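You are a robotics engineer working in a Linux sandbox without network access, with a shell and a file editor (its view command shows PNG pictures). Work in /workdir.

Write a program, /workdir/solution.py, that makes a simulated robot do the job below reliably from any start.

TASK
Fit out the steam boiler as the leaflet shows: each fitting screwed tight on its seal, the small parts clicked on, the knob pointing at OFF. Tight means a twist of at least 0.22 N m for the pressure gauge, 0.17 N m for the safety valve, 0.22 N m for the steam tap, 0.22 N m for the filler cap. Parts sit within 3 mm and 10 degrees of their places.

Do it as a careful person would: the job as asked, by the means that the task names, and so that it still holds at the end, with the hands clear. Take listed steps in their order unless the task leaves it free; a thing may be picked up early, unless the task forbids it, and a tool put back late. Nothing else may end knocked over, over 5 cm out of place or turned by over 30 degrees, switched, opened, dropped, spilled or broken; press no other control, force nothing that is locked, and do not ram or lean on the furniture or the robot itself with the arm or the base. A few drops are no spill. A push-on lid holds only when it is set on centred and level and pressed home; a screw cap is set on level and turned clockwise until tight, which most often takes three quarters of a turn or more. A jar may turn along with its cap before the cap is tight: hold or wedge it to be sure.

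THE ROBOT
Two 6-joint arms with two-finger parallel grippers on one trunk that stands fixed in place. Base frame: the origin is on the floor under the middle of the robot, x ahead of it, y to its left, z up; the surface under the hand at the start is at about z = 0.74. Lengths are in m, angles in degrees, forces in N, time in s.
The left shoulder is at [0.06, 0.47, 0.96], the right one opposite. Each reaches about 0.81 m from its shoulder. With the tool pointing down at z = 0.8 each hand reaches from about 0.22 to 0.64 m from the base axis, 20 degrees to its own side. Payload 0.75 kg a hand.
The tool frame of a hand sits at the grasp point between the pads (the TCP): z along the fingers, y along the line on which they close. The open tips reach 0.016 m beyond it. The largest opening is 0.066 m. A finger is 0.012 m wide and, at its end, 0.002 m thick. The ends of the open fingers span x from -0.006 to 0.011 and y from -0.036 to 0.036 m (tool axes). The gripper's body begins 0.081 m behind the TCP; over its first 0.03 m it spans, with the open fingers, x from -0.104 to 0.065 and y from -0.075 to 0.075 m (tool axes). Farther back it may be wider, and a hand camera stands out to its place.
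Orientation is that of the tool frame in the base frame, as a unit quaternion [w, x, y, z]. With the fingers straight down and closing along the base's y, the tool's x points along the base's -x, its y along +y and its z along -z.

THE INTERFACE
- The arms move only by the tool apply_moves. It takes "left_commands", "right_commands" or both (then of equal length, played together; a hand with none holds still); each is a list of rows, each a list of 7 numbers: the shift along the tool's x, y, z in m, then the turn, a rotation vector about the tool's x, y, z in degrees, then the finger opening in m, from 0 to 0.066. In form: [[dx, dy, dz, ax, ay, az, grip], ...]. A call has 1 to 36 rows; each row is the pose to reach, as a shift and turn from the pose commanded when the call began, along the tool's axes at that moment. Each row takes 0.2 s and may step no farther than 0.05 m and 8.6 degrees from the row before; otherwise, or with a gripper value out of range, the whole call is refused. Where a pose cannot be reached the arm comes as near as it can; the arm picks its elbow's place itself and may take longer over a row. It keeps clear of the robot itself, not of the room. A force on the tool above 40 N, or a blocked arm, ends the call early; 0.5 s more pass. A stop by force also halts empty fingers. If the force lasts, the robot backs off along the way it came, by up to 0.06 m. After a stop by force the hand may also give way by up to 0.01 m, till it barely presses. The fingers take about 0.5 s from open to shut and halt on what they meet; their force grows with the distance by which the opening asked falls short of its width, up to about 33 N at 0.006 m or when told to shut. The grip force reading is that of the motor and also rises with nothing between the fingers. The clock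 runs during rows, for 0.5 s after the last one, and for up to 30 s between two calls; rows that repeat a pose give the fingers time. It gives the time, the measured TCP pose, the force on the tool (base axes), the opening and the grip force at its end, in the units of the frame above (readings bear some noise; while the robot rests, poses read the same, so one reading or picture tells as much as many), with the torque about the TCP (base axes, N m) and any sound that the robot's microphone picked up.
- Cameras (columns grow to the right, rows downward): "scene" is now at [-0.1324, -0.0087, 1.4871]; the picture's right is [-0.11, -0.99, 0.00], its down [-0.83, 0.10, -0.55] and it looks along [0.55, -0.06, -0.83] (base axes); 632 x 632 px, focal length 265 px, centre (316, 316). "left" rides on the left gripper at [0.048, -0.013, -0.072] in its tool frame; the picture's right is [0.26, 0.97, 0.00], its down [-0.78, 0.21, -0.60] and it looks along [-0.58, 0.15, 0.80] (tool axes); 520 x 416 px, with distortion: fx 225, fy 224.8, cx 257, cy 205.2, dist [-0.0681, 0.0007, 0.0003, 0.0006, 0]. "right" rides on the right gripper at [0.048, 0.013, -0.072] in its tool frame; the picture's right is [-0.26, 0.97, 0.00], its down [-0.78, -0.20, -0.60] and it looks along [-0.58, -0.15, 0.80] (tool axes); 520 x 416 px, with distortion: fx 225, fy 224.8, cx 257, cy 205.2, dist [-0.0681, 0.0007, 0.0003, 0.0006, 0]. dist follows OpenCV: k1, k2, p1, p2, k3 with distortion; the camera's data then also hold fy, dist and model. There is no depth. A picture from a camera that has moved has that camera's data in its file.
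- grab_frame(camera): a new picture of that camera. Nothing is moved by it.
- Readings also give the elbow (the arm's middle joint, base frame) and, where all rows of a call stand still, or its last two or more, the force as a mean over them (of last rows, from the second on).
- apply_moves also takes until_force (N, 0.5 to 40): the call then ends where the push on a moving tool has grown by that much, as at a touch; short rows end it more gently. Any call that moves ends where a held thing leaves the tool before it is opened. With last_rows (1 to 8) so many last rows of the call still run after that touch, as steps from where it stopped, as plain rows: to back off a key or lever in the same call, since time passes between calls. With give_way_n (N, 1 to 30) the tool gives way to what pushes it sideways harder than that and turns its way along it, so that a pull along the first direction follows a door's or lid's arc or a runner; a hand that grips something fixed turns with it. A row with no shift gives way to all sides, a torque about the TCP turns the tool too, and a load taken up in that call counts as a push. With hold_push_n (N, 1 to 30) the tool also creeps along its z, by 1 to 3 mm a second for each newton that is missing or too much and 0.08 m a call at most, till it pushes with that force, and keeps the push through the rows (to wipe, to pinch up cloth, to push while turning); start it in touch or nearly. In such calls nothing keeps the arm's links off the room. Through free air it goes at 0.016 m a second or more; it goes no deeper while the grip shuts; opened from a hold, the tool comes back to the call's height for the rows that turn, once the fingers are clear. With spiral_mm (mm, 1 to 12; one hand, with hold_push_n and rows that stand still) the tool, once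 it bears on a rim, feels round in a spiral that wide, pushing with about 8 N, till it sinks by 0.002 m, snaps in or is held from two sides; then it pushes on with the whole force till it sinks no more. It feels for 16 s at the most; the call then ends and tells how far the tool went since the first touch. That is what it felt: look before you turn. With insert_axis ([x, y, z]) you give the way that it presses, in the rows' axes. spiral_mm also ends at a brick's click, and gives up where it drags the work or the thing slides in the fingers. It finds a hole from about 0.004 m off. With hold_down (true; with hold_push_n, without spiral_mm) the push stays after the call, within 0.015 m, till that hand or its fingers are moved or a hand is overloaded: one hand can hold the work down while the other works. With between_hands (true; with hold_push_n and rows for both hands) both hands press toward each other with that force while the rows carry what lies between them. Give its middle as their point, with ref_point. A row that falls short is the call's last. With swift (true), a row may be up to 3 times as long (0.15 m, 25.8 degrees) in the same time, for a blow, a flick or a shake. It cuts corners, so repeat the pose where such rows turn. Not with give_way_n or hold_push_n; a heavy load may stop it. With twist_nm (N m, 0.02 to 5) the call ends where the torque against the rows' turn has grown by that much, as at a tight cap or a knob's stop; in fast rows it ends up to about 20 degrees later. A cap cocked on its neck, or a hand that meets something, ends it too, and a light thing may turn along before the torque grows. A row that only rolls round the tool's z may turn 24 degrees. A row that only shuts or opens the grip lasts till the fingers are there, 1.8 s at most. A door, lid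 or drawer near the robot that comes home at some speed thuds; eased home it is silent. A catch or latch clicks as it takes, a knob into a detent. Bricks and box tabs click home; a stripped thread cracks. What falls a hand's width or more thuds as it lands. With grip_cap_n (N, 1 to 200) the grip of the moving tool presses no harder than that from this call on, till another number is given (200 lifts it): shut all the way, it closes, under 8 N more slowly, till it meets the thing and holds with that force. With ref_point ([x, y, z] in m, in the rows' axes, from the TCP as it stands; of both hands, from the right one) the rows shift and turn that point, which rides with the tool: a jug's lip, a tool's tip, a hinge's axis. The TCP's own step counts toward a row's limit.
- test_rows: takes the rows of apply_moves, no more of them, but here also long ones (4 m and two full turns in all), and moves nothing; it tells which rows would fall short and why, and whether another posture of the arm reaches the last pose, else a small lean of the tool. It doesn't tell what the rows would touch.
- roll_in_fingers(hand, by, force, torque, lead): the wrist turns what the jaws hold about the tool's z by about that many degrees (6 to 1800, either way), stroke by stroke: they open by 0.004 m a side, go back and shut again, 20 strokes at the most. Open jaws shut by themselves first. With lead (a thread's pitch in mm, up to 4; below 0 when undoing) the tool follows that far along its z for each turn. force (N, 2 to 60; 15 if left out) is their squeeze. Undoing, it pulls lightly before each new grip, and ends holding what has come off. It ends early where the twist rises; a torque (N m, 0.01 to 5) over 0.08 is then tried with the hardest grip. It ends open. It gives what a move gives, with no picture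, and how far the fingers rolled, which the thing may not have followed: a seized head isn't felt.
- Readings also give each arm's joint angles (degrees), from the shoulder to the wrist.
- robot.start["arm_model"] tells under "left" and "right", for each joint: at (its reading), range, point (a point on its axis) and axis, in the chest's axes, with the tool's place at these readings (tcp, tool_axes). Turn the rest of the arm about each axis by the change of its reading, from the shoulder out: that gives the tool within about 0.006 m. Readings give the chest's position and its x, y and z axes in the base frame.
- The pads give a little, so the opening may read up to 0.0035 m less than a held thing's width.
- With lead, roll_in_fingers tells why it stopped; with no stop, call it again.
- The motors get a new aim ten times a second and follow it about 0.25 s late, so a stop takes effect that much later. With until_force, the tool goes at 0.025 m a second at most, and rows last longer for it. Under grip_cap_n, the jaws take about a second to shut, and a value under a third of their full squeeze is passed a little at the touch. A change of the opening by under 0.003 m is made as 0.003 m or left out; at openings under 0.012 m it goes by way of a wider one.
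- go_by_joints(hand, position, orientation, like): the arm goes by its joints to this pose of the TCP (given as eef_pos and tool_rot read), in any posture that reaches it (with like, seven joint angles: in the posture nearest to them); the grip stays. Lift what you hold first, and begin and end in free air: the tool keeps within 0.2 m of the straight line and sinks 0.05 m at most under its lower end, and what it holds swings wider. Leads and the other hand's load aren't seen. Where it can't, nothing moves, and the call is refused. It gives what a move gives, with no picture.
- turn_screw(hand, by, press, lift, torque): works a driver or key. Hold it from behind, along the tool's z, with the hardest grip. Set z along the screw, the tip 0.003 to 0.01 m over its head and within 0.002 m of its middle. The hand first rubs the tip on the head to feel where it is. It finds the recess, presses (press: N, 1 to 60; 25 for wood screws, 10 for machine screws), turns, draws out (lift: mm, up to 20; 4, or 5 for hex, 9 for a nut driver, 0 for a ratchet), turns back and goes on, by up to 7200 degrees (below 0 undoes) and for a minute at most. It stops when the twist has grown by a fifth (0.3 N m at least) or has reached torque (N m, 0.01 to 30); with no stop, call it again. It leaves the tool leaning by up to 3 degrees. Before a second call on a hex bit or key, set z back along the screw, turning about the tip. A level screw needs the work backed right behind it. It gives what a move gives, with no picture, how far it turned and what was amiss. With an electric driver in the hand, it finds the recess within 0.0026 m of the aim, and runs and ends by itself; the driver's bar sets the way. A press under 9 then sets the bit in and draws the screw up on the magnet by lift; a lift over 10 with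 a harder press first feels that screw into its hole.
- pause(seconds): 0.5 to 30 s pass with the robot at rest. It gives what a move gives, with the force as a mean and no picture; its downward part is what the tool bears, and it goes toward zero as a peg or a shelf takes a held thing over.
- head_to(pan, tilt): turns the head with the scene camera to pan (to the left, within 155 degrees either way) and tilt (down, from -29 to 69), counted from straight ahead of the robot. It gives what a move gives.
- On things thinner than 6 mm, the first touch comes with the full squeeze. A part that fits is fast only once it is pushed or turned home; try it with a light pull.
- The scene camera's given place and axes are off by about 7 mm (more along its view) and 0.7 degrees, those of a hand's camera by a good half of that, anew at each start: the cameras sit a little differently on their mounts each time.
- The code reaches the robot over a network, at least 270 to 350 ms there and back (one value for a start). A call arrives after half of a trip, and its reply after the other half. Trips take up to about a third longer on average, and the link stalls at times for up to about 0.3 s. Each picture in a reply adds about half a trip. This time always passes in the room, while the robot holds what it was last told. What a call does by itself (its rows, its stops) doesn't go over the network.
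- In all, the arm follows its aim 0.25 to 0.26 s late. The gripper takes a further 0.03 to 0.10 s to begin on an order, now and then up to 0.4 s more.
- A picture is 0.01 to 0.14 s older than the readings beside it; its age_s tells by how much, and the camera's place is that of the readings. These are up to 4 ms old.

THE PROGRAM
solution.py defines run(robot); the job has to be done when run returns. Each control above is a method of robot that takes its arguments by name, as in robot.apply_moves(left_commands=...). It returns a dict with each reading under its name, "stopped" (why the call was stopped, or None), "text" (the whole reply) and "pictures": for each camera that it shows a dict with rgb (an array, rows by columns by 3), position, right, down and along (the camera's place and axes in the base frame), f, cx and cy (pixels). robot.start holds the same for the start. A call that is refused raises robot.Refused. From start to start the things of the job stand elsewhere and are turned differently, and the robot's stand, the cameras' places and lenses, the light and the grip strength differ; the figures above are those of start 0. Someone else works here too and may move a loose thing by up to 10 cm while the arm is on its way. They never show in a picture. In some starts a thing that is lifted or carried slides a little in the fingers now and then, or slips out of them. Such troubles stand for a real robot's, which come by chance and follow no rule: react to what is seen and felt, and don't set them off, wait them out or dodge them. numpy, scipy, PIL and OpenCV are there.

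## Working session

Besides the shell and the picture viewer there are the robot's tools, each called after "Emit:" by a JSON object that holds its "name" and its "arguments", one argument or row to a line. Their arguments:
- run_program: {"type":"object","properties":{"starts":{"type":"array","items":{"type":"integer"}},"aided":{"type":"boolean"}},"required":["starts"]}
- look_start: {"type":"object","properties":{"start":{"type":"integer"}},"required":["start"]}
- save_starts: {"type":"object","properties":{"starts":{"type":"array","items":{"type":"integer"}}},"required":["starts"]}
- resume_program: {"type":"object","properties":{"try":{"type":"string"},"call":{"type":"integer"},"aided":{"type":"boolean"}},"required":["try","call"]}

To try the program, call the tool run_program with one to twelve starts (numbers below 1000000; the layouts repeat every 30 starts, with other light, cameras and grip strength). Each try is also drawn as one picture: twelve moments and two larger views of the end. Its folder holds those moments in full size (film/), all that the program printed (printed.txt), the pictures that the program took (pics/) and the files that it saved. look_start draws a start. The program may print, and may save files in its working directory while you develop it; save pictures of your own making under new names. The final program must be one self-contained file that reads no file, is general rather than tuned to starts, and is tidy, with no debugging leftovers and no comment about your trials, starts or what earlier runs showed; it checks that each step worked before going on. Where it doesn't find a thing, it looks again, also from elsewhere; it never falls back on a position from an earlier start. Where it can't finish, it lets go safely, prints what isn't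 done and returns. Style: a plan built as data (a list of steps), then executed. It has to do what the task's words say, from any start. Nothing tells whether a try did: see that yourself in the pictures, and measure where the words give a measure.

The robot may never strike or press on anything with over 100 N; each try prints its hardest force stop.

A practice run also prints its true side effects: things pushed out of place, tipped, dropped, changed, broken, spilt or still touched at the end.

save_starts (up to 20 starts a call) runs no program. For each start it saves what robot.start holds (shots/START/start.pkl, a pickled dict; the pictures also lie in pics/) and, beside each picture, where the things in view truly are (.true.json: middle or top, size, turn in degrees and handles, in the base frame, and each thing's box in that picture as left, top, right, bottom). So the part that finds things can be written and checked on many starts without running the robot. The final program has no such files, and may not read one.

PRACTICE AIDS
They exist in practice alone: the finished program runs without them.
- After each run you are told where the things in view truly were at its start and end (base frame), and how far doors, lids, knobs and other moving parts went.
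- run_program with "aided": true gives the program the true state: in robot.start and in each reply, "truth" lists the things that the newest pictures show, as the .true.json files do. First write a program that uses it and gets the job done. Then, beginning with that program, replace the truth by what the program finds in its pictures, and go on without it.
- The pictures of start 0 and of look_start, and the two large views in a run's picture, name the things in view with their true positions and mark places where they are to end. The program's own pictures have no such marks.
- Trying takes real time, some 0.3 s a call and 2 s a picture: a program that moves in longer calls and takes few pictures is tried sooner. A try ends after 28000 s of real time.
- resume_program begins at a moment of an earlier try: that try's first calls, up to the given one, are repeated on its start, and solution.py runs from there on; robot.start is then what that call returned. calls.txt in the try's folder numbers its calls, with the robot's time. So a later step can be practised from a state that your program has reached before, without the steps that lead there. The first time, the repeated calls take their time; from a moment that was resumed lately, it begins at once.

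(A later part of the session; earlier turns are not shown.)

Emit:
{"name": "run_program", "arguments": {
  "starts": [252,253,254,255,256,257]
}}

```text
start 252: the program ran to its end; ended at 3365 s after 1847 calls; force stops 3, the hardest at 40 N; side effects: none; picture: runs/108_start252/film.png
truly, at the start (base frame, m): blue seal middle [0.474, 0.241, 0.764], turned -56.0 degrees; red seal middle [0.513, 0.183, 0.764], turned -56.0 degrees; green seal middle [0.536, 0.283, 0.764], turned -56.0 degrees; black seal middle [0.575, 0.225, 0.764], turned -56.0 degrees; pressure gauge middle [0.517, -0.556, 0.762], turned 164.0 degrees; safety valve middle [0.291, -0.462, 0.753], turned 103.0 degrees; steam tap middle [0.6, -0.209, 0.751], turned 18.0 degrees; filler cap middle [0.543, -0.359, 0.773], turned 73.0 degrees; red handwheel middle [0.595, -0.282, 0.748], turned 69.0 degrees; red lamp lens middle [0.298, -0.049, 0.748], turned 77.0 degrees; green lamp lens middle [0.361, 0.182, 0.748], turned 170.0 degrees; heat knob middle [0.631, -0.444, 0.75], turned 156.0 degrees; blue outlet stopper middle [0.277, -0.167, 0.75], turned -116.0 degrees; seal board middle [0.527, 0.234, 0.754], turned -56.0 degrees; stopper stand middle [0.305, -0.305, 0.75], turned -90.0 degrees; fitting board middle [0.5, -0.405, 0.75], turned -90.0 degrees
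truly, at the end (base frame, m): red seal middle [0.495, -0.096, 0.847], turned -76.0 degrees; green seal middle [0.494, -0.195, 0.847], turned 103.0 degrees; black seal middle [0.403, 0.005, 0.847], turned -141.0 degrees; pressure gauge middle [0.495, 0.005, 0.871], turned -19.0 degrees; safety valve middle [0.495, -0.095, 0.882], turned 175.0 degrees; steam tap middle [0.5, -0.192, 0.877], turned 34.0 degrees; filler cap middle [0.403, 0.005, 0.872], turned -24.0 degrees; red handwheel middle [0.495, -0.195, 0.904], turned 60.0 degrees; red lamp lens middle [0.429, -0.065, 0.849], turned 134.0 degrees; green lamp lens middle [0.383, -0.065, 0.849], turned 98.0 degrees; heat knob middle [0.4, -0.13, 0.85], turned -90.0 degrees; blue outlet stopper middle [0.403, -0.2, 0.862], turned 110.0 degrees; stopper stand middle [0.305, -0.305, 0.75], turned -90.0 degrees; fitting board middle [0.5, -0.405, 0.75], turned -90.0 degrees; seal board middle [0.526, 0.203, 0.754], turned -65.0 degrees
strainer, try 1: the left arm was stopped: stopped in row 2 (left hand): the force on the tool passed its limit at 40 N (the readings are from after the stop); the commanded pose is now the measured one
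green seal, try 1: the left arm was stopped: stopped in row 9 (left hand): the held thing left the tool; the commanded pose is now the measured one
blue seal, try 1: the blue seal is not where it was
strainer, try 1: the strainer lies otherwise than it seemed
The boiler is fitted out.

start 253: the program ran to its end; ended at 3191 s after 1702 calls; force stops 0; side effects: none; picture: runs/108_start253/film.png
truly, at the start (base frame, m): blue seal middle [0.466, 0.304, 0.764], turned -96.0 degrees; red seal middle [0.459, 0.234, 0.764], turned -96.0 degrees; green seal middle [0.541, 0.297, 0.764], turned -96.0 degrees; black seal middle [0.534, 0.227, 0.764], turned -96.0 degrees; strainer middle [0.274, 0.373, 0.759], turned 41.0 degrees; pressure gauge middle [0.711, -0.368, 0.762], turned -5.0 degrees; safety valve middle [0.575, -0.265, 0.758], turned 86.0 degrees; steam tap middle [0.482, -0.289, 0.761], turned 127.0 degrees; filler cap middle [0.567, -0.498, 0.763], turned 171.0 degrees; red handwheel middle [0.352, -0.327, 0.748], turned 49.0 degrees; red lamp lens middle [0.374, 0.172, 0.748], turned 49.0 degrees; green lamp lens middle [0.596, 0.124, 0.748], turned 55.0 degrees; heat knob middle [0.338, -0.476, 0.75], turned 135.0 degrees; blue outlet stopper middle [0.586, -0.188, 0.75], turned -80.0 degrees; stopper stand middle [0.305, -0.255, 0.75], turned -90.0 degrees; fitting board middle [0.5, -0.355, 0.75], turned -90.0 degrees
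truly, at the end (base frame, m): blue seal middle [0.494, 0.056, 0.847], turned 99.0 degrees; red seal middle [0.495, -0.045, 0.847], turned -54.0 degrees; green seal middle [0.496, -0.145, 0.847], turned -174.0 degrees; black seal middle [0.404, 0.055, 0.847], turned 144.0 degrees; pressure gauge middle [0.495, 0.055, 0.871], turned -158.0 degrees; safety valve middle [0.495, -0.045, 0.882], turned -170.0 degrees; steam tap middle [0.5, -0.141, 0.877], turned 41.0 degrees; filler cap middle [0.403, 0.055, 0.872], turned 164.0 degrees; red handwheel middle [0.495, -0.145, 0.904], turned -89.0 degrees; red lamp lens middle [0.429, -0.015, 0.849], turned 85.0 degrees; green lamp lens middle [0.383, -0.015, 0.849], turned 107.0 degrees; heat knob middle [0.4, -0.08, 0.85], turned -90.0 degrees; blue outlet stopper middle [0.403, -0.15, 0.862], turned 129.0 degrees; stopper stand middle [0.305, -0.255, 0.75], turned -90.0 degrees; fitting board middle [0.497, -0.356, 0.75], turned -89.0 degrees; seal board middle [0.505, 0.255, 0.754], turned -97.0 degrees
green seal, try 1: the green seal is not on its stud
safety valve, try 1: something is in the way of the right hand
pressure gauge, try 1: the right arm was stopped: stopped in row 6 (right hand): the held thing left the tool; the commanded pose is now the measured one
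pressure gauge, try 2: the pressure gauge is not where it was
red handwheel, try 1: the red handwheel is not where it was
The boiler is fitted out.

start 254: the program ran to its end; ended at 3095 s after 1605 calls; force stops 0; side effects: none; picture: runs/108_start254/film.png
truly, at the start (base frame, m): blue seal middle [0.483, 0.463, 0.764], turned -63.0 degrees; red seal middle [0.515, 0.4, 0.764], turned -63.0 degrees; green seal middle [0.551, 0.496, 0.764], turned -63.0 degrees; black seal middle [0.582, 0.434, 0.764], turned -63.0 degrees; strainer middle [0.306, 0.284, 0.759], turned 25.0 degrees; pressure gauge middle [0.594, -0.116, 0.772], turned -124.0 degrees; safety valve middle [0.4, -0.085, 0.752], turned -14.0 degrees; steam tap middle [0.44, -0.319, 0.751], turned -168.0 degrees; filler cap middle [0.6, 0.006, 0.763], turned 81.0 degrees; red handwheel middle [0.315, -0.243, 0.748], turned 25.0 degrees; red lamp lens middle [0.449, 0.318, 0.748], turned 90.0 degrees; green lamp lens middle [0.601, 0.176, 0.748], turned 128.0 degrees; heat knob middle [0.285, -0.033, 0.75], turned 53.0 degrees; blue outlet stopper middle [0.377, -0.06, 0.75], turned -77.0 degrees; stopper stand middle [0.305, -0.105, 0.75], turned -90.0 degrees; fitting board middle [0.526, -0.185, 0.75], turned -86.0 degrees
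truly, at the end (base frame, m): green seal middle [0.496, 0.005, 0.847], turned 83.0 degrees; black seal middle [0.404, 0.205, 0.847], turned 174.0 degrees; pressure gauge middle [0.495, 0.205, 0.871], turned -166.0 degrees; safety valve middle [0.495, 0.105, 0.882], turned 81.0 degrees; steam tap middle [0.495, 0.011, 0.877], turned 95.0 degrees; filler cap middle [0.403, 0.205, 0.872], turned 68.0 degrees; red handwheel middle [0.495, 0.005, 0.904], turned 150.0 degrees; red lamp lens middle [0.429, 0.135, 0.849], turned 89.0 degrees; green lamp lens middle [0.383, 0.135, 0.849], turned 148.0 degrees; heat knob middle [0.4, 0.07, 0.85], turned -89.0 degrees; blue outlet stopper middle [0.403, 0.0, 0.862], turned 171.0 degrees; seal board middle [0.537, 0.467, 0.754], turned -56.0 degrees; stopper stand middle [0.305, -0.105, 0.75], turned -90.0 degrees
filler cap, try 1: the left arm was stopped: out of reach
heat knob, try 1: the heat knob is not where it was
The boiler is fitted out.

start 255: the program ran to its end; ended at 3218 s after 1769 calls; force stops 2, the hardest at 40 N; side effects: none; picture: runs/108_start255/film.png
truly, at the start (base frame, m): blue seal middle [0.443, 0.341, 0.764], turned -85.0 degrees; red seal middle [0.449, 0.272, 0.764], turned -85.0 degrees; green seal middle [0.518, 0.348, 0.764], turned -85.0 degrees; black seal middle [0.524, 0.278, 0.764], turned -85.0 degrees; strainer middle [0.336, 0.214, 0.759], turned 31.0 degrees; pressure gauge middle [0.306, -0.06, 0.762], turned 142.0 degrees; safety valve middle [0.448, -0.229, 0.753], turned 105.0 degrees; steam tap middle [0.419, -0.442, 0.751], turned 64.0 degrees; filler cap middle [0.291, -0.376, 0.763], turned 170.0 degrees; red handwheel middle [0.582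, -0.503, 0.748], turned -18.0 degrees; red lamp lens middle [0.274, 0.042, 0.748], turned 52.0 degrees; green lamp lens middle [0.408, 0.193, 0.748], turned 29.0 degrees; heat knob middle [0.372, -0.345, 0.75], turned 140.0 degrees; blue outlet stopper middle [0.656, -0.178, 0.75], turned 98.0 degrees; stopper stand middle [0.305, -0.255, 0.75], turned -90.0 degrees; fitting board middle [0.505, -0.325, 0.75], turned -80.0 degrees
truly, at the end (base frame, m): black seal middle [0.404, 0.054, 0.847], turned -178.0 degrees; pressure gauge middle [0.495, 0.055, 0.871], turned 135.0 degrees; safety valve middle [0.495, -0.045, 0.882], turned 31.0 degrees; steam tap middle [0.499, -0.14, 0.877], turned 53.0 degrees; filler cap middle [0.403, 0.055, 0.872], turned 161.0 degrees; red handwheel middle [0.495, -0.145, 0.904], turned 31.0 degrees; green lamp lens middle [0.383, -0.015, 0.849], turned 40.0 degrees; heat knob middle [0.4, -0.08, 0.85], turned -89.0 degrees; blue outlet stopper middle [0.403, -0.15, 0.862], turned -150.0 degrees; stopper stand middle [0.305, -0.255, 0.75], turned -90.0 degrees; seal board middle [0.492, 0.33, 0.754], turned -76.0 degrees; fitting board middle [0.505, -0.325, 0.75], turned -80.0 degrees
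green seal, try 1: the green seal is not on its stud
green seal, try 2: the fingers missed the green seal
green seal, try 3: the fingers missed the green seal
The boiler is fitted out.

start 256: the program ran to its end; ended at 3192 s after 1640 calls; force stops 0; side effects: none; picture: runs/108_start256/film.png
truly, at the start (base frame, m): blue seal middle [0.472, 0.359, 0.764], turned -99.0 degrees; red seal middle [0.461, 0.29, 0.764], turned -99.0 degrees; green seal middle [0.546, 0.347, 0.764], turned -99.0 degrees; black seal middle [0.535, 0.278, 0.764], turned -99.0 degrees; strainer middle [0.361, 0.238, 0.759], turned 127.0 degrees; pressure gauge middle [0.438, -0.251, 0.762], turned -163.0 degrees; safety valve middle [0.313, -0.237, 0.753], turned 29.0 degrees; filler cap middle [0.649, -0.16, 0.773], turned 72.0 degrees; red handwheel middle [0.329, 0.016, 0.748], turned 164.0 degrees; red lamp lens middle [0.361, 0.524, 0.748], turned -179.0 degrees; heat knob middle [0.348, -0.323, 0.75], turned -92.0 degrees; blue outlet stopper middle [0.374, 0.118, 0.75], turned 136.0 degrees; stopper stand middle [0.355, -0.155, 0.75], turned -90.0 degrees; seal board middle [0.506, 0.318, 0.754], turned -99.0 degrees; fitting board middle [0.594, -0.232, 0.75], turned -91.0 degrees
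truly, at the end (base frame, m): blue seal middle [0.544, 0.155, 0.847], turned 30.0 degrees; red seal middle [0.544, 0.055, 0.847], turned 5.0 degrees; green seal middle [0.545, -0.045, 0.847], turned -83.0 degrees; black seal middle [0.454, 0.155, 0.847], turned -60.0 degrees; pressure gauge middle [0.545, 0.155, 0.871], turned 61.0 degrees; safety valve middle [0.545, 0.055, 0.882], turned -147.0 degrees; steam tap middle [0.546, -0.039, 0.877], turned 81.0 degrees; filler cap middle [0.453, 0.155, 0.872], turned 83.0 degrees; red handwheel middle [0.545, -0.045, 0.904], turned -150.0 degrees; red lamp lens middle [0.479, 0.085, 0.849], turned -71.0 degrees; green lamp lens middle [0.433, 0.085, 0.849], turned -1.0 degrees; heat knob middle [0.45, 0.02, 0.85], turned -90.0 degrees; blue outlet stopper middle [0.453, -0.05, 0.862], turned 108.0 degrees; seal board middle [0.507, 0.313, 0.754], turned -98.0 degrees; stopper stand middle [0.355, -0.155, 0.75], turned -90.0 degrees
steam tap, try 1: the right arm was stopped: stopped in row 11 (right hand): the held thing left the tool; the commanded pose is now the measured one
The boiler is fitted out.

start 257: the program ran to its end; ended at 2971 s after 1571 calls; force stops 0; side effects: none; picture: runs/108_start257/film.png
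truly, at the start (base frame, m): blue seal middle [0.38, 0.309, 0.764], turned -82.0 degrees; red seal middle [0.39, 0.239, 0.764], turned -82.0 degrees; green seal middle [0.454, 0.319, 0.764], turned -82.0 degrees; black seal middle [0.464, 0.25, 0.764], turned -82.0 degrees; strainer middle [0.487, 0.415, 0.759], turned 53.0 degrees; pressure gauge middle [0.587, -0.222, 0.762], turned -86.0 degrees; safety valve middle [0.571, -0.362, 0.763], turned 40.0 degrees; steam tap middle [0.635, -0.504, 0.751], turned -139.0 degrees; filler cap middle [0.344, -0.39, 0.763], turned 74.0 degrees; red handwheel middle [0.344, -0.104, 0.748], turned 23.0 degrees; red lamp lens middle [0.345, -0.015, 0.748], turned 101.0 degrees; green lamp lens middle [0.349, 0.066, 0.748], turned 67.0 degrees; heat knob middle [0.421, -0.256, 0.75], turned 79.0 degrees; blue outlet stopper middle [0.531, -0.246, 0.75], turned 49.0 degrees; seal board middle [0.424, 0.28, 0.754], turned -82.0 degrees; stopper stand middle [0.355, -0.255, 0.75], turned -90.0 degrees
truly, at the end (base frame, m): blue seal middle [0.545, 0.055, 0.847], turned 54.0 degrees; red seal middle [0.544, -0.046, 0.847], turned 116.0 degrees; green seal middle [0.546, -0.145, 0.847], turned -141.0 degrees; pressure gauge middle [0.545, 0.055, 0.871], turned 3.0 degrees; safety valve middle [0.545, -0.045, 0.882], turned -115.0 degrees; steam tap middle [0.548, -0.14, 0.877], turned 65.0 degrees; filler cap middle [0.453, 0.055, 0.872], turned 171.0 degrees; red handwheel middle [0.545, -0.145, 0.904], turned 89.0 degrees; green lamp lens middle [0.433, -0.015, 0.849], turned 102.0 degrees; heat knob middle [0.45, -0.08, 0.85], turned -90.0 degrees; blue outlet stopper middle [0.453, -0.15, 0.862], turned 125.0 degrees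; stopper stand middle [0.355, -0.255, 0.75], turned -90.0 degrees; seal board middle [0.417, 0.277, 0.754], turned -83.0 degrees; fitting board middle [0.577, -0.397, 0.75], turned -85.0 degrees
pressure gauge, try 1: the pressure gauge sits badly in the hand
pressure gauge, try 2: the right arm was stopped: stopped in row 11 (right hand): the held thing left the tool; the commanded pose is now the measured one
pressure gauge, try 3: the pressure gauge is not where it was
The boiler is fitted out.
```

```bash
cd /workdir; python - <<'E'
import glob,os,cv2,numpy as np
ims=[]
for d in sorted(glob.glob('runs/10[78]_start*')):
    fs=sorted(glob.glob(d+'/pics/*t.png'),key=lambda f:int(os.path.basename(f).split('_')[0]))
    im=cv2.resize(np.ascontiguousarray(cv2.imread(fs[-1])[::-1,::-1]),(390,312),interpolation=cv2.INTER_AREA)
    cv2.putText(im,d[-3:],(3,16),0,.6,(255,255,255),2);ims.append(im)
cv2.imwrite('/tmp/m.png',np.vstack([np.hstack(ims[i:i+4]) for i in range(0,12,4)]))
E
```

```text
(no output)
```

View /tmp/m.png

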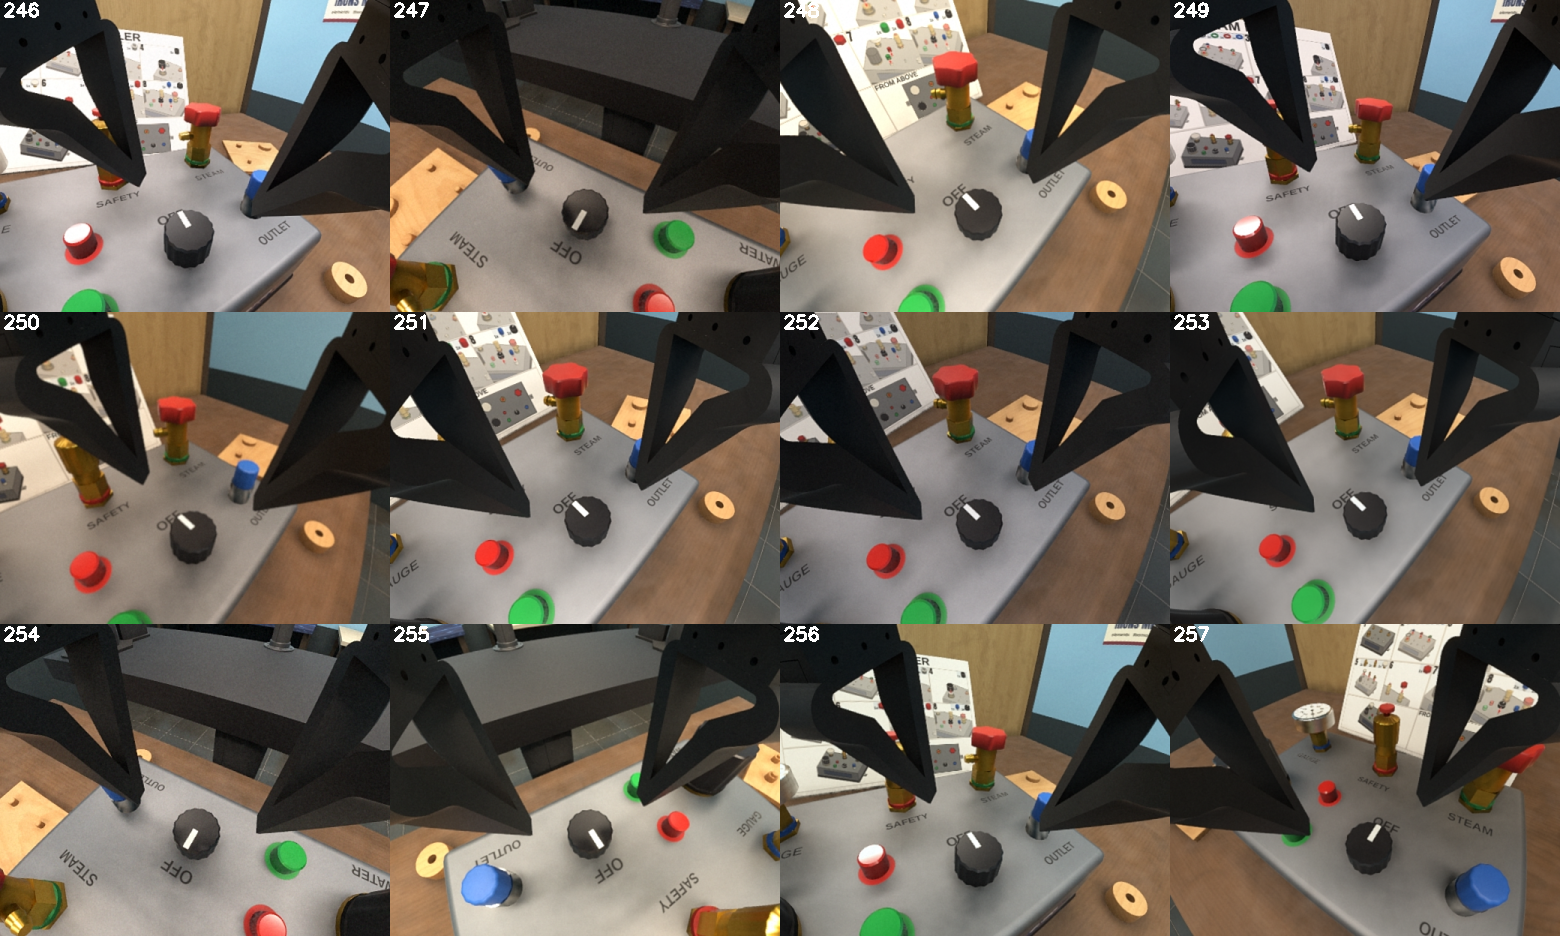

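```bash
cd /workdir; cmp solution.py runs/107_start246/solution.py && cmp solution.py runs/108_start257/solution.py && echo same; grep -n -i -w "truth\|pickle\|debug\|TODO" solution.py; grep -n "open(\|imread\|imwrite" solution.py; grep -n "^import\|^from" solution.py; wc -l solution.py
```

```text
same
6:import re
7:from collections import namedtuple
8:from contextlib import suppress
9:from functools import cached_property
10:from itertools import product
12:import cv2
13:import numpy as np
14:from scipy.ndimage import minimum_filter1d
15:from scipy.spatial import ConvexHull
16:from scipy.spatial.transform import Rotation
2723 solution.py
```

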